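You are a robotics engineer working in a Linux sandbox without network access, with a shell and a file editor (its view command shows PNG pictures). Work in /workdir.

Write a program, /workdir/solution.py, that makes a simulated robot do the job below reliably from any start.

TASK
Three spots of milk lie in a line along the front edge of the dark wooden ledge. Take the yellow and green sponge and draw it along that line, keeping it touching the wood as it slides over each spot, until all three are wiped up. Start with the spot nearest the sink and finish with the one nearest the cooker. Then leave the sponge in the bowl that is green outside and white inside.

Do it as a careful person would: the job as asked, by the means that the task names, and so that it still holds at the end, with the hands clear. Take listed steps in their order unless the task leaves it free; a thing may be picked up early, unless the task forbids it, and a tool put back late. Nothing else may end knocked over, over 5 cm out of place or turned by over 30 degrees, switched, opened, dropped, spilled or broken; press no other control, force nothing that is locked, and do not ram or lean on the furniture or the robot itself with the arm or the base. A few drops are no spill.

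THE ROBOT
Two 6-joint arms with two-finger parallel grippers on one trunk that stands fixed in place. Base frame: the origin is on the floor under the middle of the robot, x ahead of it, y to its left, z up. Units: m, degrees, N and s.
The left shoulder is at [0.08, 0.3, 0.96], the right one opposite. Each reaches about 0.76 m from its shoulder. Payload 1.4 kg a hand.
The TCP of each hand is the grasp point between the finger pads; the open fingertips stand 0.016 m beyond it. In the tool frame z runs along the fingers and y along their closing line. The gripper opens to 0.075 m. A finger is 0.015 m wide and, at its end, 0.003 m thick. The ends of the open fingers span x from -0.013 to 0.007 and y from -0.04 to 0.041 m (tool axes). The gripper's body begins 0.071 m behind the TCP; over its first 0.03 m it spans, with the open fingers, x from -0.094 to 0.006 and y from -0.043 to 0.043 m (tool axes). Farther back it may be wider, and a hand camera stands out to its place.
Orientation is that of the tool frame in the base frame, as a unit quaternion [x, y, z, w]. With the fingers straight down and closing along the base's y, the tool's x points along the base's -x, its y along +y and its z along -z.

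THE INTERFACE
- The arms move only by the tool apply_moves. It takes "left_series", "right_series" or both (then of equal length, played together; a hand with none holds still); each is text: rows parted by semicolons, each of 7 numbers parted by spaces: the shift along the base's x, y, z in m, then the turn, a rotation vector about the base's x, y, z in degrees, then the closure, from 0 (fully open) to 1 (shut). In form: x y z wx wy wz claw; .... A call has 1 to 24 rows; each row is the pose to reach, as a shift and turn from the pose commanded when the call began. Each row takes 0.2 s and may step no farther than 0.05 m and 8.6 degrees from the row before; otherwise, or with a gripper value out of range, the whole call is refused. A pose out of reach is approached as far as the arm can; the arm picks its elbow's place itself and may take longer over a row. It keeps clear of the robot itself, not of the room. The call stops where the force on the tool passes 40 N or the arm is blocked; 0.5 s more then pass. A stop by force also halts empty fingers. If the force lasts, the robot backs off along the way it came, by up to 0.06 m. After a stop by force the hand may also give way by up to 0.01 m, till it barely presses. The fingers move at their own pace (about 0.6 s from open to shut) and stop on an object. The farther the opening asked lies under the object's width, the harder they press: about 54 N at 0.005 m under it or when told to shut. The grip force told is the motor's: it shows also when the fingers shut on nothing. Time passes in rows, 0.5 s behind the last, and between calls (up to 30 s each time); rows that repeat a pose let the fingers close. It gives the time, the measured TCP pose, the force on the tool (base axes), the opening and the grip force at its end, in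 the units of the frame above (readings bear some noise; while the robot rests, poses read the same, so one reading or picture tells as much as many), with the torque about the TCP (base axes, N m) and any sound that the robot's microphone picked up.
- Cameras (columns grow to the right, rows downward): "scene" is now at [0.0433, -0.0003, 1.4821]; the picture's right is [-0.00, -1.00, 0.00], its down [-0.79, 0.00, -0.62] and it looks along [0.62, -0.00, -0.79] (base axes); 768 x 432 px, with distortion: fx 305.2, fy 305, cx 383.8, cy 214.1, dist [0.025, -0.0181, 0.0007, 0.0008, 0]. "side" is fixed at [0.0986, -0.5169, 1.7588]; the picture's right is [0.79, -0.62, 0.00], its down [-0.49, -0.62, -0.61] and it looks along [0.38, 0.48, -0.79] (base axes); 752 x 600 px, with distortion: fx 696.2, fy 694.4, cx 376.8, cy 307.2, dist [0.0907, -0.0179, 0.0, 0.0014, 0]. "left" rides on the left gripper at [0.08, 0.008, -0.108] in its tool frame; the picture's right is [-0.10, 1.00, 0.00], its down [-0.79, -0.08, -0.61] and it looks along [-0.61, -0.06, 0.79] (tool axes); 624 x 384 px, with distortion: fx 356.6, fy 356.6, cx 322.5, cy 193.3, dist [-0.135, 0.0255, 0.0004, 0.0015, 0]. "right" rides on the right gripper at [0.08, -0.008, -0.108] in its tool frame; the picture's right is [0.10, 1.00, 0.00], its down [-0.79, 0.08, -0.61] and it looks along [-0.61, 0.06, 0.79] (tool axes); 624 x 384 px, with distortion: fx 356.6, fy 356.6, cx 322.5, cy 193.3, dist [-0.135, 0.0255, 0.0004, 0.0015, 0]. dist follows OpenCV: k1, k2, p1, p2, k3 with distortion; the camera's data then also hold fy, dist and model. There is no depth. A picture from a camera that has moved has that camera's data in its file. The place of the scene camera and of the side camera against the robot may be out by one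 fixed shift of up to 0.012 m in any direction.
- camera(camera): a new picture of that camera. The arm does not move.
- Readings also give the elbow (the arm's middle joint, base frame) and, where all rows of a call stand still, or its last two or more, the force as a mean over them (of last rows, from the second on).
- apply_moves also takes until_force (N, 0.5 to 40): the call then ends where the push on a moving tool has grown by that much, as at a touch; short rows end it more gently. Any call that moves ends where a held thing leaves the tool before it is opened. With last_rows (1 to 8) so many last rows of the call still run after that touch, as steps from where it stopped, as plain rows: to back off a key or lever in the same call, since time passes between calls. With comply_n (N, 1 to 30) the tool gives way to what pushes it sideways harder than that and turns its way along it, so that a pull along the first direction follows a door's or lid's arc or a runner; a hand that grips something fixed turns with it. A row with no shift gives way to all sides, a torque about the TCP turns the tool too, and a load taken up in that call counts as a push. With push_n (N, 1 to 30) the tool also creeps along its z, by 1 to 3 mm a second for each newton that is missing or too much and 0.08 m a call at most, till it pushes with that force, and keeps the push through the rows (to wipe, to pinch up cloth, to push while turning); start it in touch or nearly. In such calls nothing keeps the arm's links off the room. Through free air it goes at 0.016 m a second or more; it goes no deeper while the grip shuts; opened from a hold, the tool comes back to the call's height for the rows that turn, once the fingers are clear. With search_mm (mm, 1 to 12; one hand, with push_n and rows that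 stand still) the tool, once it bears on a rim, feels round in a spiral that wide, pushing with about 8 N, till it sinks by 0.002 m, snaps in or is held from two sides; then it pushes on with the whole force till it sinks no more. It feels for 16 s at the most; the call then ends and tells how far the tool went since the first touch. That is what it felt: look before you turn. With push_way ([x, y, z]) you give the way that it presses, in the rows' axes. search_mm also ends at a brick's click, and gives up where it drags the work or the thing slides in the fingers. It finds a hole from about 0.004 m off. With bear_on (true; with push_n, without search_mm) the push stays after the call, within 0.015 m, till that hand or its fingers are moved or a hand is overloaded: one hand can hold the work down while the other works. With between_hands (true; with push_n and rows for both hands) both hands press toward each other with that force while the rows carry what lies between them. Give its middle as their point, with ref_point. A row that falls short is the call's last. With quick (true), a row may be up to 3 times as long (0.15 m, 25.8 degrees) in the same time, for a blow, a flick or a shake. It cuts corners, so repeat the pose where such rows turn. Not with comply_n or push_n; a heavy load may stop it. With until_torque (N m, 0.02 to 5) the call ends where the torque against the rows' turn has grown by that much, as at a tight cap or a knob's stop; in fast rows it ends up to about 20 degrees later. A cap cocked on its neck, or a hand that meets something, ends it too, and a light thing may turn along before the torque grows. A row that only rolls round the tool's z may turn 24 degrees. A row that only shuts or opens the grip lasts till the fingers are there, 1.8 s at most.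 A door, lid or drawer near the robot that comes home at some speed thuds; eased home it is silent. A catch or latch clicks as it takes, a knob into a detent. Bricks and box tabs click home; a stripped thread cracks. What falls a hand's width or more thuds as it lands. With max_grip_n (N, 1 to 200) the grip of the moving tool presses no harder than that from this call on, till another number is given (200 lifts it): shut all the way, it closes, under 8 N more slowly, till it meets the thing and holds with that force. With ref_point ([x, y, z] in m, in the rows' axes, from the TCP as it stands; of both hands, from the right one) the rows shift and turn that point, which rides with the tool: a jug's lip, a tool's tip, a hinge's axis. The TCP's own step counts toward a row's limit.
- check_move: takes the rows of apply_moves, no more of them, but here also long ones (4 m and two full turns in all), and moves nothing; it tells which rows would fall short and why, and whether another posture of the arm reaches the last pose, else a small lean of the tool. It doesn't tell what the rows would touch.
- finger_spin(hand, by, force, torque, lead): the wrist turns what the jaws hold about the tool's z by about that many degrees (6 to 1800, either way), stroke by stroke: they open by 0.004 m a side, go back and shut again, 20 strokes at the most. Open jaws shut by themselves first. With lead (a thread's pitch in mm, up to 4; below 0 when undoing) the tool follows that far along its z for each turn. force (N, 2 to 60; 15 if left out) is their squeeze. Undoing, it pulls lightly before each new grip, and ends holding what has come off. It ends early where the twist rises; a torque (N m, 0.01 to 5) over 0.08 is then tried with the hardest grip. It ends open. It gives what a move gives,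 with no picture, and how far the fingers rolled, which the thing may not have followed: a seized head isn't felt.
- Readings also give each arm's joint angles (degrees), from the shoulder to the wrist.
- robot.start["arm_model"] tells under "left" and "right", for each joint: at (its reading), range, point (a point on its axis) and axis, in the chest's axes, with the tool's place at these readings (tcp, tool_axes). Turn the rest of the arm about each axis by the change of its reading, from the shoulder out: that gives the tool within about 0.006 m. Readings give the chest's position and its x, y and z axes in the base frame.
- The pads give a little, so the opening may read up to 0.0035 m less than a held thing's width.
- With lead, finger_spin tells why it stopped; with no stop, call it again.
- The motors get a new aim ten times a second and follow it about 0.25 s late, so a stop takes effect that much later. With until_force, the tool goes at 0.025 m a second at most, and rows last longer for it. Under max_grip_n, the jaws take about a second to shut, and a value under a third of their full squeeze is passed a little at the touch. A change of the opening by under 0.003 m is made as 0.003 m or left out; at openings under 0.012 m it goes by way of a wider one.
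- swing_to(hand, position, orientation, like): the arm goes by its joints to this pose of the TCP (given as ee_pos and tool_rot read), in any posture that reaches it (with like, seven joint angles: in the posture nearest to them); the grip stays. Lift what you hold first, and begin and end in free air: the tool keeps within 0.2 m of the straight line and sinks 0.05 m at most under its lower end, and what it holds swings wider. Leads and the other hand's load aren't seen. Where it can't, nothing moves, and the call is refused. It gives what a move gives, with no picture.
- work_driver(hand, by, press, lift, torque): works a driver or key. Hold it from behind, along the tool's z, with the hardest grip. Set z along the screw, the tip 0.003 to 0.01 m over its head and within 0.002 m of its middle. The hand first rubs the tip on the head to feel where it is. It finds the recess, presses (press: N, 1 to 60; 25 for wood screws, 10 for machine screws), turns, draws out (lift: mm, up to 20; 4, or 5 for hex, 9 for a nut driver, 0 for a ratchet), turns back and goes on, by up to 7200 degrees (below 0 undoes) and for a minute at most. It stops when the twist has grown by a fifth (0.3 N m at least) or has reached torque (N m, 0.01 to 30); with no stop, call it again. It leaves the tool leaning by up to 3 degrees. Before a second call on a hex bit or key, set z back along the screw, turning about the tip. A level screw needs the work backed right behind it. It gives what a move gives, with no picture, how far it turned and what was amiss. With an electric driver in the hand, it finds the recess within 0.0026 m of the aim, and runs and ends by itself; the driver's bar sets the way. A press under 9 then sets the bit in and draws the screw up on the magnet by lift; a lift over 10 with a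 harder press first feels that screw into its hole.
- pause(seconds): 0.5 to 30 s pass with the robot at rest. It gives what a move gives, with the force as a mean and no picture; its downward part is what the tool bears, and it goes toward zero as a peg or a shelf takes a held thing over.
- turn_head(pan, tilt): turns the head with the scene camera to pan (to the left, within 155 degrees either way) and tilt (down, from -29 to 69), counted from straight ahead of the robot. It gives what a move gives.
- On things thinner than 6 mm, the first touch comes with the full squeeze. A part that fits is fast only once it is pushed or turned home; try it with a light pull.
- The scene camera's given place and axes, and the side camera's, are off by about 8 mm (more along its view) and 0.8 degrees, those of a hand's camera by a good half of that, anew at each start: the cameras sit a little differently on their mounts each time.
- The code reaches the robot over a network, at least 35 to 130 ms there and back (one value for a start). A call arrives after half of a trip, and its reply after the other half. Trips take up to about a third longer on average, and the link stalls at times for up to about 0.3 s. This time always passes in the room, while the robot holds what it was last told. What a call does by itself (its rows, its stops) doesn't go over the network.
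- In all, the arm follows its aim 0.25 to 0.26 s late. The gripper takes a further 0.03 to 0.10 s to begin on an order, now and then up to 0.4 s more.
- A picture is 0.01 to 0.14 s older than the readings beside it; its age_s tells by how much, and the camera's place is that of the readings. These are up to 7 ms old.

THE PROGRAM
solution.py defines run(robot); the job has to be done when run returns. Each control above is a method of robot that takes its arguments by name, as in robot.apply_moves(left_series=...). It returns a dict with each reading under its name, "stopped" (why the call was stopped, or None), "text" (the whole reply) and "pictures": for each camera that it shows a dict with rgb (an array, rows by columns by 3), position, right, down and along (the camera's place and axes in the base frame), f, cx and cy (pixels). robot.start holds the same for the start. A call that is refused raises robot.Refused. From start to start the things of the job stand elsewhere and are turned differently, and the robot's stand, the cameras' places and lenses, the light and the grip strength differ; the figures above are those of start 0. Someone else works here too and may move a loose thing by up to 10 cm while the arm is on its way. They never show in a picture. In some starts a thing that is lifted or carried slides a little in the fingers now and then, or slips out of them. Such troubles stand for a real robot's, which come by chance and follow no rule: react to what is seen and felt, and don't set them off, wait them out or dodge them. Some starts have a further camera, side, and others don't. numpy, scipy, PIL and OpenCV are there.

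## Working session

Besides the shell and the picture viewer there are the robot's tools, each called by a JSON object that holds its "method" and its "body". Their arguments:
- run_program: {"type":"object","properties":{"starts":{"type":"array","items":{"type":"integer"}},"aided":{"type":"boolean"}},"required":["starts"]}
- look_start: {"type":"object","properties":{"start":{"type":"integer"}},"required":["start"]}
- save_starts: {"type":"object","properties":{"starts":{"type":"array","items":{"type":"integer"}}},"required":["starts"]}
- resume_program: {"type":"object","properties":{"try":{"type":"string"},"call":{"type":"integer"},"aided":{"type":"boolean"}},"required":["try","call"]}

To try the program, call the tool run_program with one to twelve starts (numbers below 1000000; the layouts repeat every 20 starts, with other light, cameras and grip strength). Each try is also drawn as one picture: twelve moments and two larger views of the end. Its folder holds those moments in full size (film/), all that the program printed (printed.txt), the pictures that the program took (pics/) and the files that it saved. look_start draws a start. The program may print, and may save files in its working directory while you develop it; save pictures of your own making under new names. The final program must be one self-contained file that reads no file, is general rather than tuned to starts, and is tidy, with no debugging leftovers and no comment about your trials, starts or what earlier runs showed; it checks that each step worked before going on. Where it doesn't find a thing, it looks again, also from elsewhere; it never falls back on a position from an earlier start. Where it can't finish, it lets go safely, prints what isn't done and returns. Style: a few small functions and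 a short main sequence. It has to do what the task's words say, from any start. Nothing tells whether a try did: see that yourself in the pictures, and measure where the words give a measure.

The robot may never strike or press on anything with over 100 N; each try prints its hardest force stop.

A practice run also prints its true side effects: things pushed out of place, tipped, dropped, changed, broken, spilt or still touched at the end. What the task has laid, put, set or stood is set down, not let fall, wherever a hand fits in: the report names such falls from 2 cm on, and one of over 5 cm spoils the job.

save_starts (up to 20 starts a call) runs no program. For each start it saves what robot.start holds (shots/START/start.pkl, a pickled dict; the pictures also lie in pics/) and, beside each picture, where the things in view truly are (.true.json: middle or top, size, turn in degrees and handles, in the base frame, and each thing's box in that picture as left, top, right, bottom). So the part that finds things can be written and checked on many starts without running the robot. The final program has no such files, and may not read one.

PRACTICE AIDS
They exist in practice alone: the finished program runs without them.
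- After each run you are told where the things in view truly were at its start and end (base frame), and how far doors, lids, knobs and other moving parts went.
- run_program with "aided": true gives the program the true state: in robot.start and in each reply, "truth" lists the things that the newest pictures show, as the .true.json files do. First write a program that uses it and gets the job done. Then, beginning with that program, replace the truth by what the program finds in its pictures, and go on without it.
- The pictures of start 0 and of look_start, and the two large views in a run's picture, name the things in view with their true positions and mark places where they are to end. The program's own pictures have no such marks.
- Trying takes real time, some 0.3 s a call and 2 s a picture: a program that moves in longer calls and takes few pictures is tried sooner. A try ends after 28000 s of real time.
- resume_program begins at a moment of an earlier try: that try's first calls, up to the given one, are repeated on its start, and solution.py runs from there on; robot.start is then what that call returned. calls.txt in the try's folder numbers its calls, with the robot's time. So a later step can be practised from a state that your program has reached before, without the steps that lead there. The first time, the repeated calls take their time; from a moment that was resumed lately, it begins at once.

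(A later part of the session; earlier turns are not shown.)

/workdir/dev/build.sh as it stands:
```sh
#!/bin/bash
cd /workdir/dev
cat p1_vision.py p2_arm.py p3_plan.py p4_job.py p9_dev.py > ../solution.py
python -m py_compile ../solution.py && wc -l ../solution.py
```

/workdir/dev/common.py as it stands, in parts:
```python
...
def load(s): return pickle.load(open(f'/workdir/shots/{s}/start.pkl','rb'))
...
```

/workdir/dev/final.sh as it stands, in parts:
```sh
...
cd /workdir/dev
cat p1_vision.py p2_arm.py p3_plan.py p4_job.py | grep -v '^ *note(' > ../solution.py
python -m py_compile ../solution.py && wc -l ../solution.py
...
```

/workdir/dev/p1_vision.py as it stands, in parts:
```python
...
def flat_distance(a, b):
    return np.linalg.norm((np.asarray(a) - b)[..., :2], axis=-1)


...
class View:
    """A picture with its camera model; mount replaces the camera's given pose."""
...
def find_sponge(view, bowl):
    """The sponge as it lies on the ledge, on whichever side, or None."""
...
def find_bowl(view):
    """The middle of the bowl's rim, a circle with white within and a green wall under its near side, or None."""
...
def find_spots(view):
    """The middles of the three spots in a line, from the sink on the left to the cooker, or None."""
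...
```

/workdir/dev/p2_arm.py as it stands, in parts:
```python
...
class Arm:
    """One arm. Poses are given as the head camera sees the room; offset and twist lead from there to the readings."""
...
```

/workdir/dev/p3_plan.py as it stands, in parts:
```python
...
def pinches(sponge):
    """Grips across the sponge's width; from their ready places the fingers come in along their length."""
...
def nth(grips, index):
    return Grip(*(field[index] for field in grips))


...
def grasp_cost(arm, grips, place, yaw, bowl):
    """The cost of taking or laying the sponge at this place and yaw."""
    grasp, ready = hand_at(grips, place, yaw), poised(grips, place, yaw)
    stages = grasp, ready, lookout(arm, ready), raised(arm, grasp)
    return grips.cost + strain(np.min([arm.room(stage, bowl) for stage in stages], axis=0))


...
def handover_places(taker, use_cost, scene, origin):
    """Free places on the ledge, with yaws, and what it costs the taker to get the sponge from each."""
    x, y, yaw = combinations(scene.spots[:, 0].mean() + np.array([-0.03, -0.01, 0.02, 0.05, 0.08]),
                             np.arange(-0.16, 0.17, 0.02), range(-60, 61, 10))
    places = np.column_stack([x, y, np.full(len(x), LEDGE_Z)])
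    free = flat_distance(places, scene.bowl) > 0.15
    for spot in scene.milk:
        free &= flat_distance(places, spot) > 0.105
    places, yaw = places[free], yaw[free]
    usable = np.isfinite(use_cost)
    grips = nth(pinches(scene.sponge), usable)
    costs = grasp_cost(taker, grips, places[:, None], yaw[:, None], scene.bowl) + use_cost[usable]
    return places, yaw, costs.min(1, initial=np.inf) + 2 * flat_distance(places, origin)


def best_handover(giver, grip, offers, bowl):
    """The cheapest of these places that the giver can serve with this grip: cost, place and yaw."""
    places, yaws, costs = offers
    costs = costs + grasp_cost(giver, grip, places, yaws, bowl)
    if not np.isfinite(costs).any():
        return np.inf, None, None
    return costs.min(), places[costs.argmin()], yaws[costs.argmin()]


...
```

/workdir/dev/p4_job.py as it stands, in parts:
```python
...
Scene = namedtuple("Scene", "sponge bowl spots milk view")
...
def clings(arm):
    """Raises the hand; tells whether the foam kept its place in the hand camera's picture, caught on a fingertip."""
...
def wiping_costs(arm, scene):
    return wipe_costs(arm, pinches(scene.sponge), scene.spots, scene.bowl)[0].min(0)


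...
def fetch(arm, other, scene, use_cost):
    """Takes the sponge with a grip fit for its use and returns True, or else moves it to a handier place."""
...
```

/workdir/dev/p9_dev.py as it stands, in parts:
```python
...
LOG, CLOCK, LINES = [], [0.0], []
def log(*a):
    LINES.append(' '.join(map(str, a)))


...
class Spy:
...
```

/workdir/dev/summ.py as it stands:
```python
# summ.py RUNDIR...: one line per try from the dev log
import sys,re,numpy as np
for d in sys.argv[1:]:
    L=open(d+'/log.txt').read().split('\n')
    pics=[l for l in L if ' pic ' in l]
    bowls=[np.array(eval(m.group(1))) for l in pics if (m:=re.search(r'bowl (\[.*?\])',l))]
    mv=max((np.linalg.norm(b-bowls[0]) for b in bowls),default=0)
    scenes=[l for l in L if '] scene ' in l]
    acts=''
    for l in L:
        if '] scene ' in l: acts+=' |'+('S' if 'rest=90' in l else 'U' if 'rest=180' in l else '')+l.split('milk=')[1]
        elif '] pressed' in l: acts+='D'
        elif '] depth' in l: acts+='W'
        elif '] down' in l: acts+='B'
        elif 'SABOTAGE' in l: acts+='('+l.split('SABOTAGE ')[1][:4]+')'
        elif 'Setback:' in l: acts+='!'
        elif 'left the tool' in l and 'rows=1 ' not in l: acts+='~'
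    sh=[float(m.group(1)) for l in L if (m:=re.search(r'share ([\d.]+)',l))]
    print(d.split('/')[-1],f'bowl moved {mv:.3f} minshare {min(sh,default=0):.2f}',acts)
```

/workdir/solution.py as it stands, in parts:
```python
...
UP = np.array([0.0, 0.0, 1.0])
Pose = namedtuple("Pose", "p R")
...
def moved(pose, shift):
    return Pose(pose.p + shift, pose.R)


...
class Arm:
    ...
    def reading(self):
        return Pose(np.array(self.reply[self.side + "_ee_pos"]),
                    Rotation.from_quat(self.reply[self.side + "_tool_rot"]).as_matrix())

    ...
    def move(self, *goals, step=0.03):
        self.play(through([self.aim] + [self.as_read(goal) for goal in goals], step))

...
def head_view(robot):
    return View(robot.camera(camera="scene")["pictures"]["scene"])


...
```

```bash
cd /workdir/dev; python - <<'E'
s=open('p3_plan.py').read()
old=s[s.index("    free = flat_distance(places, scene.bowl) > 0.15"):s.index("def best_handover")]
new='''    to_milk = np.min([flat_distance(places, spot) for spot in scene.milk], axis=0, initial=1)
    awkward = 2 * flat_distance(places, origin) + 20 * np.maximum(0.14 - to_milk, 0)
    free, usable = (flat_distance(places, scene.bowl) > 0.15) & (to_milk > 0.105), np.isfinite(use_cost)
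    places, yaw, grips = places[free], yaw[free], nth(pinches(scene.sponge), usable)
    costs = grasp_cost(taker, grips, places[:, None], yaw[:, None], scene.bowl) + use_cost[usable]
    return places, yaw, costs.min(1, initial=np.inf) + awkward[free]


'''
open('old/p3_before_berth.py','w').write(s)
s=s.replace(old,new)
open('p3_plan.py','w').write(s)
E
cat > t45.py <<'E'
# first plan on saved starts, before and after the wider berth
import sys,types
from common import load,truth
from multiprocessing import Pool
def env(p3):
    g={};exec(open('p1_vision.py').read()+open('p2_arm.py').read()+open(p3).read()+open('p4_job.py').read()+'''
def note(*a):pass
class Did(Exception):pass
def take(arm,held,scene): pass
def lay(arm,place,yaw,bowl): raise Did('lay',arm.side[0],place,yaw)
def drag(arm,held,place,yaw,scene): raise Did('drag',arm.side[0],place,yaw)
''',g);return types.SimpleNamespace(**g)
A,B=env('old/p3_before_berth.py'),env('p3_plan.py')
def one(s):
    st=load(s);robot=types.SimpleNamespace(start=st);L,R=A.Arm(robot,'left'),A.Arm(robot,'right');v=A.View(st['pictures']['scene'])
    bowl=A.find_bowl(v);sp=A.find_sponge(v,bowl);spots=A.find_spots(v)
    if spots is None or sp is None: return f'{s} unseen'
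    sc=A.Scene(sp,bowl,spots,list(spots),v);out=f'{s:3d} d0={A.flat_distance(spots,sp.p).min():.3f} sp={sp.p[:2].round(2)} '
    for E in (A,B):
        try: E.fetch(L,R,sc,E.wiping_costs(L,sc));out+=' | direct'
        except E.Did as d: k,a,p,y=d.args;out+=f' | {k} {a} {p[:2].round(2)} {y:.0f} d={A.flat_distance(spots,p).min():.3f}'
        except E.Setback: out+=' | NONE'
    return out
print('\n'.join(Pool(2).map(one,range(20))))
E
python t45.py
```

```text
  0 d0=0.121 sp=[ 0.44 -0.12]  | lay r [ 0.44 -0.12] -30 d=0.123 | lay r [ 0.44 -0.14] -40 d=0.142
  1 d0=0.155 sp=[ 0.57 -0.04]  | drag r [ 0.51 -0.02] -40 d=0.115 | drag r [ 0.54 -0.04] -40 d=0.142
  2 d0=0.145 sp=[ 0.43 -0.03]  | direct | direct
  3 d0=0.120 sp=[0.53 0.04]  | direct | direct
  4 d0=0.152 sp=[ 0.64 -0.1 ]  | drag r [ 0.51 -0.1 ] -40 d=0.115 | drag r [ 0.51 -0.12] -40 d=0.134
  5 d0=0.112 sp=[ 0.49 -0.05]  | direct | direct
  6 d0=0.112 sp=[ 0.5  -0.06]  | lay r [ 0.45 -0.06] -20 d=0.113 | lay r [ 0.45 -0.08] -30 d=0.132
  7 d0=0.133 sp=[0.56 0.01]  | drag l [ 0.52 -0.  ] -50 d=0.118 | drag l [ 0.46 -0.04] -60 d=0.146
  8 d0=0.149 sp=[ 0.51 -0.1 ]  | lay r [ 0.5  -0.06] -20 d=0.115 | lay r [ 0.5  -0.08] -20 d=0.135
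  9 d0=0.129 sp=[ 0.46 -0.02]  | direct | direct
 10 d0=0.140 sp=[ 0.52 -0.02]  | direct | direct
 11 d0=0.136 sp=[ 0.55 -0.11]  | drag r [ 0.48 -0.1 ] -60 d=0.107 | drag r [ 0.46 -0.14] -50 d=0.149
 12 d0=0.170 sp=[ 0.59 -0.09]  | lay r [ 0.48 -0.06] -30 d=0.107 | lay r [ 0.48 -0.1 ] -30 d=0.147
 13 d0=0.133 sp=[ 0.52 -0.07]  | drag r [ 0.48 -0.04] -50 d=0.105 | drag r [ 0.48 -0.08] -40 d=0.145
 14 d0=0.103 sp=[ 0.49 -0.05]  | direct | direct
15 unseen
 16 d0=0.141 sp=[ 0.48 -0.14]  | lay r [ 0.5  -0.12] -40 d=0.120 | lay r [ 0.5  -0.14] -40 d=0.140
 17 d0=0.156 sp=[ 0.45 -0.1 ]  | direct | direct
 18 d0=0.200 sp=[ 0.52 -0.15]  | drag r [ 0.52 -0.06] -50 d=0.115 | drag r [ 0.52 -0.1 ] -40 d=0.154
 19 d0=0.133 sp=[ 0.52 -0.08]  | direct | direct
```

```bash
cd /workdir/dev; cat > x_cling.py <<'E'


def run(robot):
    import types
    spy = Spy(robot)
    side = "right" if robot.start["right_ee_pos"][0] > 0.38 else "left"
    name, down = {"right": ("031_start1020", [0.4506, -0.0986, 0.9259]), "left": ("031_start131", [0.4817, -0.1481, 0.9436])}[side]
    arm = Arm(types.SimpleNamespace(start=START[side]), side)
    arm.robot, arm.reply = spy, robot.start
    arm.aim = arm.reading
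    down = Pose(np.array(down), arm.reading.R)
    back = moved(down, UP * 0.008 - down.R[:, 2] * 0.065)
    for _ in range(3):
        c = clings(arm)
        print("clings", c)
        if not c:
            break
        arm.move(back, down, step=0.008)
        arm.move(back, step=0.008)
    head_view(spy)
    print("\n".join(l[:170] for l in LINES))
E
./build.sh; python - <<'E'
import pickle,base64,zlib,numpy as np
S={}
for side,n in (('right','031_start1020'),('left','031_start131')):
    st=pickle.load(open(f'/workdir/runs/{n}/log.pkl','rb'))[0]
    st=dict(st);st['pictures']={side:st['pictures'][side]};st.pop('truth',None);S[side]=st
open('/workdir/solution.py','a').write('\nimport base64, zlib\nSTART = pickle.loads(zlib.decompress(base64.b64decode(%r)))\n'%base64.b64encode(zlib.compress(pickle.dumps(S))).decode())
E
cat x_cling.py >> ../solution.py; ls -la ../solution.py
```

```text
1149 ../solution.py
-rw-r--r-- 1 agent agent 1318707 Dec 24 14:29 ../solution.py
```

{"method": "resume_program", "body": {"try": "031_start1020", "call": 27, "aided": true}}

```text
start 1020: the program ran to its end; ended at 57 s after 9 calls; force stops 0; side effects: sponge was laid on the spill, not wiped over it; picture: runs/037_start1020/film.png
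truly, at the start (base frame, m): sponge middle [0.447, -0.117, 0.926]; cereal bowl middle [0.54, -0.319, 0.944], turned 118.0 degrees; spinach leaf middle [0.746, 0.272, 0.918], turned -69.0 degrees; seasoning jar middle [0.693, 0.088, 0.973], turned -20.0 degrees
truly, at the end (base frame, m): sponge middle [0.445, -0.093, 0.926]; cereal bowl middle [0.54, -0.319, 0.944], turned 118.0 degrees; salt canister spout middle [0.722, -0.014, 1.047], turned to -0.0 degrees (shut 0.0, open 60.0); seasoning jar flip lid middle [0.693, 0.088, 1.04], turned to -0.0 degrees (shut 0.0, open 150.0); seasoning jar middle [0.693, 0.088, 0.973], turned -20.0 degrees; salt canister middle [0.73, 0.005, 0.979], turned -24.0 degrees; table fork middle [0.782, -0.132, 0.956], turned -50.0 degrees; black plastic bowl middle [0.807, -0.162, 0.939], turned -90.0 degrees
truly, parts that move: salt canister spout turns from 0 (shut) to 60 (open) degrees: -0 at the start, -0 to -0 on the way, -0 at the end; seasoning jar flip lid turns from 0 (shut) to 150 (open) degrees: -0 at the start, -0 to -0 on the way, -0 at the end
clings True
clings False
         #1 pic 0 right sponge [0.423, -0.103, 0.956] yaw -25 top 0.981 bowl [0.54, -0.319, 0.944]
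         #2 r rows=5 t=48.0 p=[0.4129, -0.1085, 1.0188] ang=[-30.2  28.7  -1.8] F=[-2.3, -2.7, -3.6] w=0.075 gf=0.0  
         #3 pic 1 right sponge [0.42, -0.105, 0.989] yaw -25 top 1.014 bowl [0.54, -0.319, 0.944]
[  48.0] clings right 13630 14340 12739
         #4 r rows=17 t=52.2 p=[0.4494, -0.0981, 0.9374] ang=[-30.4  29.4  -1.2] F=[-0.5, 1.1, 2.9] w=0.075 gf=0.1  
         #5 r rows=12 t=55.2 p=[0.4234, -0.0835, 0.9883] ang=[-30.2  28.   -2.7] F=[-1.2, -2.5, -2.3] w=0.075 gf=0.1  
         #6 pic 2 right sponge [0.445, -0.093, 0.926] yaw -27 top 0.942 bowl [0.54, -0.319, 0.944]
         #7 r rows=5 t=57.0 p=[0.422, -0.0852, 1.0223] ang=[-30.3  28.3  -2. ] F=[-4.7, -3.8, -1.6] w=0.075 gf=0.1  
         #8 pic 3 right sponge [0.445, -0.093, 0.926] yaw -27 top 0.942 bowl [0.54, -0.319, 0.944]
[  57.0] clings right 5338 694 58
         #9 pic 4 scene sponge [0.445, -0.093, 0.926] yaw -27 top 0.942 bowl [0.54, -0.319, 0.944]
```

{"method": "resume_program", "body": {"try": "031_start131", "call": 57, "aided": true}}

```text
start 131: the program ran to its end; ended at 108 s after 9 calls; force stops 0; side effects: none; picture: runs/038_start131/film.png
truly, at the start (base frame, m): sponge middle [0.539, -0.12, 0.926]; cereal bowl middle [0.548, -0.305, 0.944], turned 158.0 degrees; spinach leaf middle [0.746, 0.272, 0.918], turned -69.0 degrees; seasoning jar middle [0.693, 0.088, 0.973], turned -20.0 degrees
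truly, at the end (base frame, m): sponge middle [0.482, -0.105, 0.926]; cereal bowl middle [0.548, -0.305, 0.944], turned 158.0 degrees; salt canister spout middle [0.722, -0.014, 1.047], turned to -0.0 degrees (shut 0.0, open 60.0); salt canister middle [0.73, 0.005, 0.979], turned -24.0 degrees; seasoning jar flip lid middle [0.693, 0.088, 1.04], turned to -0.0 degrees (shut 0.0, open 150.0); seasoning jar middle [0.693, 0.088, 0.973], turned -20.0 degrees; table fork middle [0.782, -0.132, 0.956], turned -50.0 degrees; black plastic bowl middle [0.807, -0.162, 0.939], turned -90.0 degrees
truly, parts that move: salt canister spout turns from 0 (shut) to 60 (open) degrees: -0 at the start, -0 to -0 on the way, -0 at the end; seasoning jar flip lid turns from 0 (shut) to 150 (open) degrees: -0 at the start, -0 to -0 on the way, -0 at the end
clings True
clings False
         #1 pic 0 left sponge [0.455, -0.112, 0.946] yaw -59 top 0.968 bowl [0.548, -0.305, 0.944]
         #2 l rows=8 t=98.3 p=[0.4417, -0.1197, 1.0306] ang=[-62.1  41.9  -2.5] F=[-5.3, 5.7, -3.5] w=0.0746 gf=0.1  
         #3 pic 1 left sponge [0.456, -0.113, 0.988] yaw -59 top 1.009 bowl [0.548, -0.305, 0.944]
[  98.3] clings left 14068 13696 13056
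         #4 l rows=17 t=102.4 p=[0.4774, -0.139, 0.9444] ang=[-61.9  39.2  -3.2] F=[-3.0, 4.5, 0.4] w=0.0746 gf=0.0  
         #5 l rows=14 t=105.8 p=[0.4626, -0.1109, 1.0044] ang=[-61.9  40.8  -2.8] F=[5.9, -5.4, 1.8] w=0.0746 gf=0.0  
         #6 pic 2 left sponge [0.482, -0.105, 0.926] yaw -61 top 0.942 bowl [0.548, -0.305, 0.944]
         #7 l rows=8 t=107.8 p=[0.4586, -0.1076, 1.0255] ang=[-62.   40.6  -2.7] F=[2.5, -1.9, -0.4] w=0.0746 gf=0.1  
         #8 pic 3 left sponge [0.482, -0.105, 0.926] yaw -61 top 0.942 bowl [0.548, -0.305, 0.944]
[ 107.8] clings left 483 498 204
         #9 pic 4 scene sponge [0.482, -0.105, 0.926] yaw -61 top 0.942 bowl [0.548, -0.305, 0.944]
```

```bash
cd /workdir/dev; cat > x_stop.py <<'E'


class Halt(BaseException):
    pass


def wipe(arm, scene):
    raise Halt()


_run3 = run


def run(robot):
    try:
        _run3(robot)
    except Halt:
        pass
E
./build.sh; cat x_stop.py >> ../solution.py
```

```text
1149 ../solution.py
```

{"method": "run_program", "body": {"starts": [1020,141,144,146,147,148,131,152,153,156], "aided": true}}

```text
start 1020: the program ran to its end; ended at 85 s after 54 calls; force stops 0; side effects: sponge is still touched; sponge was laid on the spill, not wiped over it; picture: runs/039_start1020/film.png
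truly, at the start (base frame, m): sponge middle [0.447, -0.117, 0.926]; cereal bowl middle [0.54, -0.319, 0.944], turned 118.0 degrees; spinach leaf middle [0.746, 0.272, 0.918], turned -69.0 degrees; seasoning jar middle [0.693, 0.088, 0.973], turned -20.0 degrees
truly, at the end (base frame, m): sponge middle [0.422, -0.109, 0.955]; cereal bowl middle [0.54, -0.319, 0.944], turned 118.0 degrees; salt canister spout middle [0.722, -0.014, 1.047], turned to -0.0 degrees (shut 0.0, open 60.0); salt canister middle [0.73, 0.005, 0.979], turned -24.0 degrees; seasoning jar middle [0.693, 0.088, 0.973], turned -20.0 degrees; seasoning jar flip lid middle [0.693, 0.088, 1.04], turned to -0.0 degrees (shut 0.0, open 150.0); table fork middle [0.782, -0.132, 0.956], turned -50.0 degrees; black plastic bowl middle [0.807, -0.162, 0.939], turned -90.0 degrees
truly, parts that move: salt canister spout turns from 0 (shut) to 60 (open) degrees: -0 at the start, -0 to -0 on the way, -0 at the end; seasoning jar flip lid turns from 0 (shut) to 150 (open) degrees: -0 at the start, -0 to -0 on the way, -0 at the end

start 141: the program ran to its end; ended at 95 s after 51 calls; force stops 0; side effects: sponge is still touched; sponge was laid on the spill, not wiped over it; picture: runs/039_start141/film.png
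truly, at the start (base frame, m): sponge middle [0.559, -0.03, 0.926]; cereal bowl middle [0.51, -0.236, 0.944], turned -1.0 degrees; seasoning jar middle [0.693, 0.188, 0.973], turned -20.0 degrees; seasoning jar flip lid middle [0.693, 0.188, 1.04], turned to -0.0 degrees (shut 0.0, open 150.0); spinach leaf middle [0.746, 0.372, 0.918], turned -69.0 degrees
truly, at the end (base frame, m): sponge middle [0.445, -0.026, 0.953]; cereal bowl middle [0.51, -0.236, 0.944], turned -1.0 degrees; salt canister spout middle [0.722, 0.086, 1.047], turned to -0.0 degrees (shut 0.0, open 60.0); salt canister middle [0.73, 0.105, 0.979], turned -24.0 degrees; seasoning jar middle [0.693, 0.188, 0.973], turned -20.0 degrees; table fork middle [0.782, -0.032, 0.956], turned -50.0 degrees; seasoning jar flip lid middle [0.693, 0.188, 1.04], turned to -0.0 degrees (shut 0.0, open 150.0); black plastic bowl middle [0.807, -0.062, 0.939], turned -90.0 degrees; spinach leaf middle [0.722, -0.467, 0.979], turned 10.0 degrees; spinach leaf middle [0.729, -0.48, 0.98], turned -169.0 degrees
truly, parts that move: seasoning jar flip lid turns from 0 (shut) to 150 (open) degrees: -0 at the start, -0 to -0 on the way, -0 at the end; salt canister spout turns from 0 (shut) to 60 (open) degrees: -0 at the start, -0 to -0 on the way, -0 at the end
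Setback: the sponge is too far for this grip
Setback: the sponge is too far for this grip

start 144: the program ran to its end; ended at 70 s after 43 calls; force stops 0; side effects: sponge is still touched; sponge was laid on the spill, not wiped over it; picture: runs/039_start144/film.png
truly, at the start (base frame, m): sponge middle [0.631, -0.108, 0.926]; cereal bowl middle [0.619, -0.294, 0.944], turned 89.0 degrees
truly, at the end (base frame, m): sponge middle [0.486, -0.094, 0.953]; cereal bowl middle [0.619, -0.294, 0.944], turned 89.0 degrees; salt canister spout middle [0.772, -0.014, 1.047], turned to -0.0 degrees (shut 0.0, open 60.0); salt canister middle [0.78, 0.005, 0.979], turned -24.0 degrees; seasoning jar middle [0.743, 0.088, 0.973], turned -20.0 degrees; seasoning jar flip lid middle [0.743, 0.088, 1.04], turned to -0.0 degrees (shut 0.0, open 150.0); table fork middle [0.832, -0.132, 0.956], turned -50.0 degrees; black plastic bowl middle [0.857, -0.162, 0.939], turned -90.0 degrees
truly, parts that move: salt canister spout turns from 0 (shut) to 60 (open) degrees: -0 at the start, -0 to -0 on the way, -0 at the end; seasoning jar flip lid turns from 0 (shut) to 150 (open) degrees: -0 at the start, -0 to -0 on the way, -0 at the end

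start 146: the program ran to its end; ended at 76 s after 53 calls; force stops 0; side effects: sponge is still touched; sponge was laid on the spill, not wiped over it; picture: runs/039_start146/film.png
truly, at the start (base frame, m): sponge middle [0.5, -0.06, 0.926]; cereal bowl middle [0.462, -0.235, 0.944], turned 171.0 degrees; spinach leaf middle [0.722, -0.517, 0.979], turned 10.0 degrees; spinach leaf middle [0.729, -0.53, 0.98], turned -169.0 degrees; spinach leaf middle [0.739, -0.49, 0.971], turned -47.0 degrees; spinach leaf middle [0.743, -0.479, 0.977], turned -42.0 degrees; spinach leaf middle [0.73, -0.562, 0.974], turned -140.0 degrees; spinach leaf middle [0.768, -0.465, 0.975], turned 104.0 degrees; spinach leaf middle [0.742, -0.574, 0.967], turned -154.0 degrees; spinach leaf middle [0.779, -0.514, 0.971], turned -22.0 degrees; spinach leaf middle [0.754, -0.59, 0.972], turned -126.0 degrees; frying pan middle [0.724, -0.547, 0.979], turned -78.0 degrees; seasoning jar middle [0.693, 0.138, 0.973], turned -20.0 degrees; spinach leaf middle [0.762, -0.586, 0.973], turned -133.0 degrees; spinach leaf middle [0.786, -0.532, 0.98], turned -57.0 degrees; spinach leaf middle [0.786, -0.547, 0.982], turned 121.0 degrees
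truly, at the end (base frame, m): sponge middle [0.43, -0.054, 0.954]; cereal bowl middle [0.462, -0.235, 0.944], turned 171.0 degrees; salt canister spout middle [0.722, 0.036, 1.047], turned to -0.0 degrees (shut 0.0, open 60.0); salt canister middle [0.73, 0.055, 0.979], turned -24.0 degrees; seasoning jar middle [0.693, 0.138, 0.973], turned -20.0 degrees; seasoning jar flip lid middle [0.693, 0.138, 1.04], turned to -0.0 degrees (shut 0.0, open 150.0); table fork middle [0.782, -0.082, 0.956], turned -50.0 degrees; black plastic bowl middle [0.807, -0.112, 0.939], turned -90.0 degrees
truly, parts that move: seasoning jar flip lid turns from 0 (shut) to 150 (open) degrees: -0 at the start, -0 to -0 on the way, -0 at the end; salt canister spout turns from 0 (shut) to 60 (open) degrees: -0 at the start, -0 to -0 on the way, -0 at the end

start 147: the program ran to its end; ended at 67 s after 40 calls; force stops 0; side effects: sponge is still touched; sponge was laid on the spill, not wiped over it; picture: runs/039_start147/film.png
truly, at the start (base frame, m): sponge middle [0.579, 0.012, 0.926]; cereal bowl middle [0.572, -0.18, 0.944], turned -32.0 degrees; seasoning jar middle [0.693, 0.188, 0.973], turned -20.0 degrees; seasoning jar flip lid middle [0.693, 0.188, 1.04], turned to -0.0 degrees (shut 0.0, open 150.0); spinach leaf middle [0.746, 0.372, 0.918], turned -69.0 degrees
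truly, at the end (base frame, m): sponge middle [0.47, -0.01, 0.95]; cereal bowl middle [0.572, -0.18, 0.944], turned -32.0 degrees; salt canister spout middle [0.722, 0.086, 1.047], turned to -0.0 degrees (shut 0.0, open 60.0); salt canister middle [0.73, 0.105, 0.979], turned -24.0 degrees; seasoning jar middle [0.693, 0.188, 0.973], turned -20.0 degrees; seasoning jar flip lid middle [0.693, 0.188, 1.04], turned to -0.0 degrees (shut 0.0, open 150.0); table fork middle [0.782, -0.032, 0.956], turned -50.0 degrees; black plastic bowl middle [0.807, -0.062, 0.939], turned -90.0 degrees
truly, parts that move: seasoning jar flip lid turns from 0 (shut) to 150 (open) degrees: -0 at the start, -0 to -0 on the way, -0 at the end; salt canister spout turns from 0 (shut) to 60 (open) degrees: -0 at the start, -0 to -0 on the way, -0 at the end

start 148: the program ran to its end; ended at 73 s after 48 calls; force stops 0; side effects: sponge is still touched; sponge was laid on the spill, not wiped over it; picture: runs/039_start148/film.png
truly, at the start (base frame, m): sponge middle [0.517, -0.097, 0.926]; cereal bowl middle [0.65, -0.242, 0.944], turned 71.0 degrees
truly, at the end (base frame, m): sponge middle [0.474, -0.051, 0.952]; cereal bowl middle [0.65, -0.242, 0.944], turned 71.0 degrees; salt canister spout middle [0.772, 0.036, 1.047], turned to -0.0 degrees (shut 0.0, open 60.0); salt canister middle [0.78, 0.055, 0.979], turned -24.0 degrees; seasoning jar middle [0.743, 0.138, 0.973], turned -20.0 degrees; seasoning jar flip lid middle [0.743, 0.138, 1.04], turned to -0.0 degrees (shut 0.0, open 150.0); table fork middle [0.832, -0.082, 0.956], turned -50.0 degrees; black plastic bowl middle [0.857, -0.112, 0.939], turned -90.0 degrees
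truly, parts that move: salt canister spout turns from 0 (shut) to 60 (open) degrees: -0 at the start, -0 to -0 on the way, -0 at the end; seasoning jar flip lid turns from 0 (shut) to 150 (open) degrees: -0 at the start, -0 to -0 on the way, -0 at the end

start 131: the program ran to its end; ended at 79 s after 47 calls; force stops 0; side effects: sponge is still touched; sponge was laid on the spill, not wiped over it; picture: runs/039_start131/film.png
truly, at the start (base frame, m): sponge middle [0.539, -0.12, 0.926]; cereal bowl middle [0.548, -0.305, 0.944], turned 158.0 degrees; spinach leaf middle [0.746, 0.272, 0.918], turned -69.0 degrees; seasoning jar middle [0.693, 0.088, 0.973], turned -20.0 degrees
truly, at the end (base frame, m): sponge middle [0.444, -0.134, 0.954]; cereal bowl middle [0.548, -0.305, 0.944], turned 158.0 degrees; salt canister spout middle [0.722, -0.014, 1.047], turned to -0.0 degrees (shut 0.0, open 60.0); salt canister middle [0.73, 0.005, 0.979], turned -24.0 degrees; seasoning jar middle [0.693, 0.088, 0.973], turned -20.0 degrees; table fork middle [0.782, -0.132, 0.956], turned -50.0 degrees; seasoning jar flip lid middle [0.693, 0.088, 1.04], turned to -0.0 degrees (shut 0.0, open 150.0); black plastic bowl middle [0.807, -0.162, 0.939], turned -90.0 degrees
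truly, parts that move: salt canister spout turns from 0 (shut) to 60 (open) degrees: -0 at the start, -0 to -0 on the way, -0 at the end; seasoning jar flip lid turns from 0 (shut) to 150 (open) degrees: -0 at the start, -0 to -0 on the way, -0 at the end
Setback: the sponge is too far for this grip

start 152: the program ran to its end; ended at 82 s after 55 calls; force stops 0; side effects: sponge is still touched; sponge was laid on the spill, not wiped over it; picture: runs/039_start152/film.png
truly, at the start (base frame, m): sponge middle [0.576, -0.088, 0.926]; cereal bowl middle [0.582, -0.279, 0.944], turned -4.0 degrees; seasoning jar middle [0.693, 0.138, 0.973], turned -20.0 degrees; spinach leaf middle [0.746, 0.322, 0.918], turned -69.0 degrees; seasoning jar flip lid middle [0.693, 0.138, 1.04], turned to -0.0 degrees (shut 0.0, open 150.0)
truly, at the end (base frame, m): sponge middle [0.454, -0.08, 0.951]; cereal bowl middle [0.582, -0.279, 0.944], turned -4.0 degrees; salt canister spout middle [0.722, 0.036, 1.047], turned to -0.0 degrees (shut 0.0, open 60.0); salt canister middle [0.73, 0.055, 0.979], turned -24.0 degrees; seasoning jar middle [0.693, 0.138, 0.973], turned -20.0 degrees; table fork middle [0.782, -0.082, 0.956], turned -50.0 degrees; seasoning jar flip lid middle [0.693, 0.138, 1.04], turned to -0.0 degrees (shut 0.0, open 150.0); black plastic bowl middle [0.807, -0.112, 0.939], turned -90.0 degrees
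truly, parts that move: seasoning jar flip lid turns from 0 (shut) to 150 (open) degrees: -0 at the start, -0 to -0 on the way, -0 at the end; salt canister spout turns from 0 (shut) to 60 (open) degrees: -0 at the start, -0 to -0 on the way, -0 at the end

start 153: the program ran to its end; ended at 71 s after 47 calls; force stops 0; side effects: sponge is still touched; sponge was laid on the spill, not wiped over it; picture: runs/039_start153/film.png
truly, at the start (base frame, m): sponge middle [0.51, -0.079, 0.926]; cereal bowl middle [0.592, -0.261, 0.944], turned 115.0 degrees; seasoning jar middle [0.693, 0.138, 0.973], turned -20.0 degrees; spinach leaf middle [0.746, 0.322, 0.918], turned -69.0 degrees; seasoning jar flip lid middle [0.693, 0.138, 1.04], turned to -0.0 degrees (shut 0.0, open 150.0)
truly, at the end (base frame, m): sponge middle [0.434, -0.079, 0.958]; cereal bowl middle [0.592, -0.261, 0.944], turned 115.0 degrees; salt canister spout middle [0.722, 0.036, 1.047], turned to -0.0 degrees (shut 0.0, open 60.0); salt canister middle [0.73, 0.055, 0.979], turned -24.0 degrees; seasoning jar middle [0.693, 0.138, 0.973], turned -20.0 degrees; table fork middle [0.782, -0.082, 0.956], turned -50.0 degrees; seasoning jar flip lid middle [0.693, 0.138, 1.04], turned to -0.0 degrees (shut 0.0, open 150.0); black plastic bowl middle [0.807, -0.112, 0.939], turned -90.0 degrees
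truly, parts that move: seasoning jar flip lid turns from 0 (shut) to 150 (open) degrees: -0 at the start, -0 to -0 on the way, -0 at the end; salt canister spout turns from 0 (shut) to 60 (open) degrees: -0 at the start, -0 to -0 on the way, -0 at the end

start 156: the program ran to its end; ended at 75 s after 51 calls; force stops 0; side effects: sponge is still touched; sponge was laid on the spill, not wiped over it; picture: runs/039_start156/film.png
truly, at the start (base frame, m): sponge middle [0.486, -0.133, 0.926]; cereal bowl middle [0.665, -0.276, 0.944], turned -81.0 degrees; spinach leaf middle [0.796, 0.272, 0.918], turned -69.0 degrees; seasoning jar middle [0.743, 0.088, 0.973], turned -20.0 degrees; seasoning jar flip lid middle [0.743, 0.088, 1.04], turned to -0.0 degrees (shut 0.0, open 150.0)
truly, at the end (base frame, m): sponge middle [0.484, -0.09, 0.96]; cereal bowl middle [0.665, -0.276, 0.944], turned -81.0 degrees; salt canister spout middle [0.772, -0.014, 1.047], turned to -0.0 degrees (shut 0.0, open 60.0); salt canister middle [0.78, 0.005, 0.979], turned -24.0 degrees; seasoning jar middle [0.743, 0.088, 0.973], turned -20.0 degrees; seasoning jar flip lid middle [0.743, 0.088, 1.04], turned to -0.0 degrees (shut 0.0, open 150.0); table fork middle [0.832, -0.132, 0.956], turned -50.0 degrees; black plastic bowl middle [0.857, -0.162, 0.939], turned -90.0 degrees
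truly, parts that move: seasoning jar flip lid turns from 0 (shut) to 150 (open) degrees: -0 at the start, -0 to -0 on the way, -0 at the end; salt canister spout turns from 0 (shut) to 60 (open) degrees: -0 at the start, -0 to -0 on the way, -0 at the end
```

{"method": "run_program", "body": {"starts": [142], "aided": true}}

```text
start 142: the program ran to its end; ended at 39 s after 25 calls; force stops 0; side effects: sponge is still touched; sponge was laid on the spill, not wiped over it; picture: runs/040_start142/film.png
truly, at the start (base frame, m): sponge middle [0.441, -0.038, 0.926]; cereal bowl middle [0.497, -0.203, 0.944], turned 104.0 degrees; seasoning jar middle [0.693, 0.188, 0.973], turned -20.0 degrees; seasoning jar flip lid middle [0.693, 0.188, 1.04], turned to -0.0 degrees (shut 0.0, open 150.0); spinach leaf middle [0.746, 0.372, 0.918], turned -69.0 degrees
truly, at the end (base frame, m): sponge middle [0.421, -0.018, 0.956]; cereal bowl middle [0.497, -0.203, 0.944], turned 104.0 degrees; salt canister spout middle [0.722, 0.086, 1.047], turned to -0.0 degrees (shut 0.0, open 60.0); salt canister middle [0.73, 0.105, 0.979], turned -24.0 degrees; seasoning jar middle [0.693, 0.188, 0.973], turned -20.0 degrees; seasoning jar flip lid middle [0.693, 0.188, 1.04], turned to -0.0 degrees (shut 0.0, open 150.0); table fork middle [0.782, -0.032, 0.956], turned -50.0 degrees; black plastic bowl middle [0.807, -0.062, 0.939], turned -90.0 degrees
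truly, parts that move: seasoning jar flip lid turns from 0 (shut) to 150 (open) degrees: -0 at the start, -0 to -0 on the way, -0 at the end; salt canister spout turns from 0 (shut) to 60 (open) degrees: -0 at the start, -0 to -0 on the way, -0 at the end
```

```bash
cd /workdir/dev; python summ.py ../runs/039_* ../runs/040_*; grep -h clings ../runs/039_*/log.txt | awk '{print $(NF-3),$(NF-2),$(NF-1),$NF}' | tr '\n' ';'; cp ../solution.py /tmp/stop_build.py; printf 'def run(robot):\n    robot.pause(seconds=1)\n' > ../solution.py
```

```text
039_start1020 bowl moved 0.000 minshare 1.00  |3~ |3
039_start131 bowl moved 0.000 minshare 0.84  |3D |3! |3
039_start141 bowl moved 0.000 minshare 0.96  |3! |3! |3D |3
039_start144 bowl moved 0.000 minshare 0.84  |3D |3
039_start146 bowl moved 0.000 minshare 0.99  |3 |3
039_start147 bowl moved 0.000 minshare 0.95  |3D |3
039_start148 bowl moved 0.000 minshare 1.00  |3 |3
039_start152 bowl moved 0.000 minshare 0.96  |3 |3
039_start153 bowl moved 0.000 minshare 0.97  |3D |3
039_start156 bowl moved 0.000 minshare 0.92  |3 |3
040_start142 bowl moved 0.000 minshare 0.95  |3
right 6490 216 0;right 840 875 7;right 6295 551 0;right 7347 1256 1;right 7314 3991 263;left 4075 887 1;right 7258 598 0;right 7870 3094 46;right 3325 443 0;right 7106 2038 314;
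```

{"method": "run_program", "body": {"starts": [142], "aided": true}}

```text
start 142: the program ran to its end; ended at 2 s after 1 calls; force stops 0; side effects: sponge was laid on the spill, not wiped over it; picture: runs/041_start142/film.png
truly, at the start (base frame, m): sponge middle [0.441, -0.038, 0.926]; cereal bowl middle [0.497, -0.203, 0.944], turned 104.0 degrees; seasoning jar middle [0.693, 0.188, 0.973], turned -20.0 degrees; seasoning jar flip lid middle [0.693, 0.188, 1.04], turned to -0.0 degrees (shut 0.0, open 150.0); spinach leaf middle [0.746, 0.372, 0.918], turned -69.0 degrees
truly, at the end (base frame, m): sponge middle [0.441, -0.038, 0.926]; cereal bowl middle [0.497, -0.203, 0.944], turned 104.0 degrees; seasoning jar middle [0.693, 0.188, 0.973], turned -20.0 degrees; seasoning jar flip lid middle [0.693, 0.188, 1.04], turned to -0.0 degrees (shut 0.0, open 150.0); spinach leaf middle [0.746, 0.372, 0.918], turned -69.0 degrees
truly, parts that move: seasoning jar flip lid turns from 0 (shut) to 150 (open) degrees: -0 at the start, -0 to -0 on the way, -0 at the end
```

```bash
cd /workdir/dev; ./build.sh
```

```text
1149 ../solution.py
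```

```bash
cd /workdir/dev; grep -E '^\[' ../runs/039_start141/log.txt | cut -c1-210 | head -30
```

```text
[  12.1] scene sponge=Sponge(p=array([ 0.5583, -0.0306,  0.91  ]), yaw=82.87265638373006, rest=0) bowl=[ 0.508 -0.239  0.978] spots=[[0.486, 0.351], [0.485, 0.227], [0.481, 0.102]] milk=3
[  12.1] fetch left inf Held(ang=[-0. -0.  0.] p=[-0.004  0.     0.023] yaw=83 rest=0) 
[        carry (inf, left, Held(ang=[-0. -0.  0.] p=[-0.004  0.     0.023] yaw=83 rest=0), None, None) 
[        slide (0.496, right, Held(ang=[90. 45.  0.] p=[-0.     -0.0004  0.0303] yaw=-97 rest=0), [ 0.474 -0.04   0.91 ], -60.000)
[  18.6] sight offset [ 20.   -9.9 -17.1] twist [ 2.4 -5.1 -2.6] share 0.982 right pose=[ 0.5048 -0.0288  1.0145] ang=[-9.4 49.4  3. ] lag=[-3.6 -2.7  3.1] F=[-0.3, -0.6, -0.7] w=0.075 gf=0.0
[  18.6] Setback: the sponge is too far for this grip
[  26.7] scene sponge=Sponge(p=array([ 0.5582, -0.0306,  0.91  ]), yaw=82.54011554550928, rest=0) bowl=[ 0.506 -0.238  0.978] spots=[[0.486, 0.351], [0.485, 0.227], [0.481, 0.102]] milk=3
[  26.7] fetch left inf Held(ang=[-0. -0.  0.] p=[-0.004  0.     0.023] yaw=83 rest=0) 
[        carry (inf, left, Held(ang=[-0. -0.  0.] p=[-0.004  0.     0.023] yaw=83 rest=0), None, None) 
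[        slide (0.996, left, Held(ang=[65. 45.  0.] p=[-0.0027  0.0002  0.0303] yaw=-97 rest=0), [ 0.474 -0.04   0.91 ], -60.000)
[  33.5] sight offset [11.6 -3.1 -9.2] twist [-2.9 -1.9 -0.4] share 1.000 left pose=[ 0.5219 -0.004   1.0055] ang=[-32.5  48.2  -1.6] lag=[-0.   4.5  2. ] F=[1.8, -0.7, 1.1] w=0.075 gf=0.1
[  33.5] Setback: the sponge is too far for this grip
[  42.1] scene sponge=Sponge(p=array([ 0.5582, -0.0306,  0.91  ]), yaw=82.57065777215081, rest=0) bowl=[ 0.507 -0.24   0.978] spots=[[0.486, 0.351], [0.485, 0.227], [0.481, 0.102]] milk=3
[  42.1] fetch left inf Held(ang=[-0. -0.  0.] p=[-0.004  0.     0.023] yaw=83 rest=0) 
[        carry (inf, left, Held(ang=[-0. -0.  0.] p=[-0.004  0.     0.023] yaw=83 rest=0), None, None) 
[        slide (1.036, right, Held(ang=[115.  45.   0.] p=[0.0027 0.0002 0.0303] yaw=-97 rest=0), [ 0.454 -0.04   0.91 ], -50.000)
[  48.3] sight offset [ 16.5  -1.8 -16.6] twist [ 2.6 -5.2 -1.9] share 0.969 right pose=[ 0.5293 -0.0532  0.9956] ang=[18.2 44.7  0.5] lag=[-4.6 -0.2  1.9] F=[-9.0, -3.8, -2.9] w=0.075 gf=0.1
[  51.5] sight offset [ 16.8  -2.6 -17. ] twist [ 2.3 -5.5 -2.1] share 0.961 right pose=[ 0.5573 -0.0331  0.9714] ang=[17.8 45.2 -0.3] lag=[-1.5 -1.3  4.1] F=[-5.4, -3.6, -0.9] w=0.075 gf=0.1
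[  55.0] pressed right pose=[ 0.5646 -0.0292  0.9558] ang=[17.5 47.9  0.1] lag=[ 6.5  4.1 15.6] F=[-0.2, -1.1, 3.3] w=0.055 gf=0.4
[  61.0] dragged right pose=[ 0.4614 -0.0416  0.9592] ang=[64.5 49.4 -4.4] lag=[21.4  8.9 19. ] F=[5.0, 2.7, 2.0] w=0.055 gf=0.2
[  68.2] clings right 6295 551 0
[  73.7] scene sponge=Sponge(p=array([ 0.4672, -0.0451,  0.91  ]), yaw=133.1912831211466, rest=0) bowl=[ 0.507 -0.238  0.978] spots=[[0.486, 0.351], [0.485, 0.227], [0.481, 0.102]] milk=3
[  73.7] fetch left 0.100 Held(ang=[-0. 34.  0.] p=[-0.004   0.      0.0242] yaw=-47 rest=0) 
[        carry (0.162, left, Held(ang=[-0. 34.  0.] p=[-0.004   0.      0.0242] yaw=-47 rest=0), [ 0.454 -0.04   0.91 ], -50.000) 
[        slide (0.105, right, Held(ang=[90. 30.  0.] p=[-0.      0.004   0.0314] yaw=-47 rest=0), [ 0.454 -0.04   0.91 ], -50.000)
[  80.5] sight offset [ 9.5 -2.1 -7.4] twist [-2.4 -1.9  0.9] share 1.000 left pose=[ 0.4282 -0.0022  0.9932] ang=[-45.   33.9   0.5] lag=[-0.8  3.7  1.8] F=[-4.7, 3.9, -3.4] w=0.075 gf=0.0
[  83.8] sight offset [ 9.  -1.9 -7.8] twist [-2.3 -1.9  0.8] share 1.000 left pose=[ 0.451  -0.0266  0.9693] ang=[-46.3  33.9   0.3] lag=[-0.4  2.1  2.5] F=[-4.3, 4.9, -2.0] w=0.075 gf=0.1
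[  86.2] entered left pose=[ 0.4626 -0.0386  0.936 ] ang=[-46.5  33.7  -0. ] lag=[-1.9  3.5  1.8] F=[-3.4, 2.2, -0.1] w=0.075 gf=0.1
```

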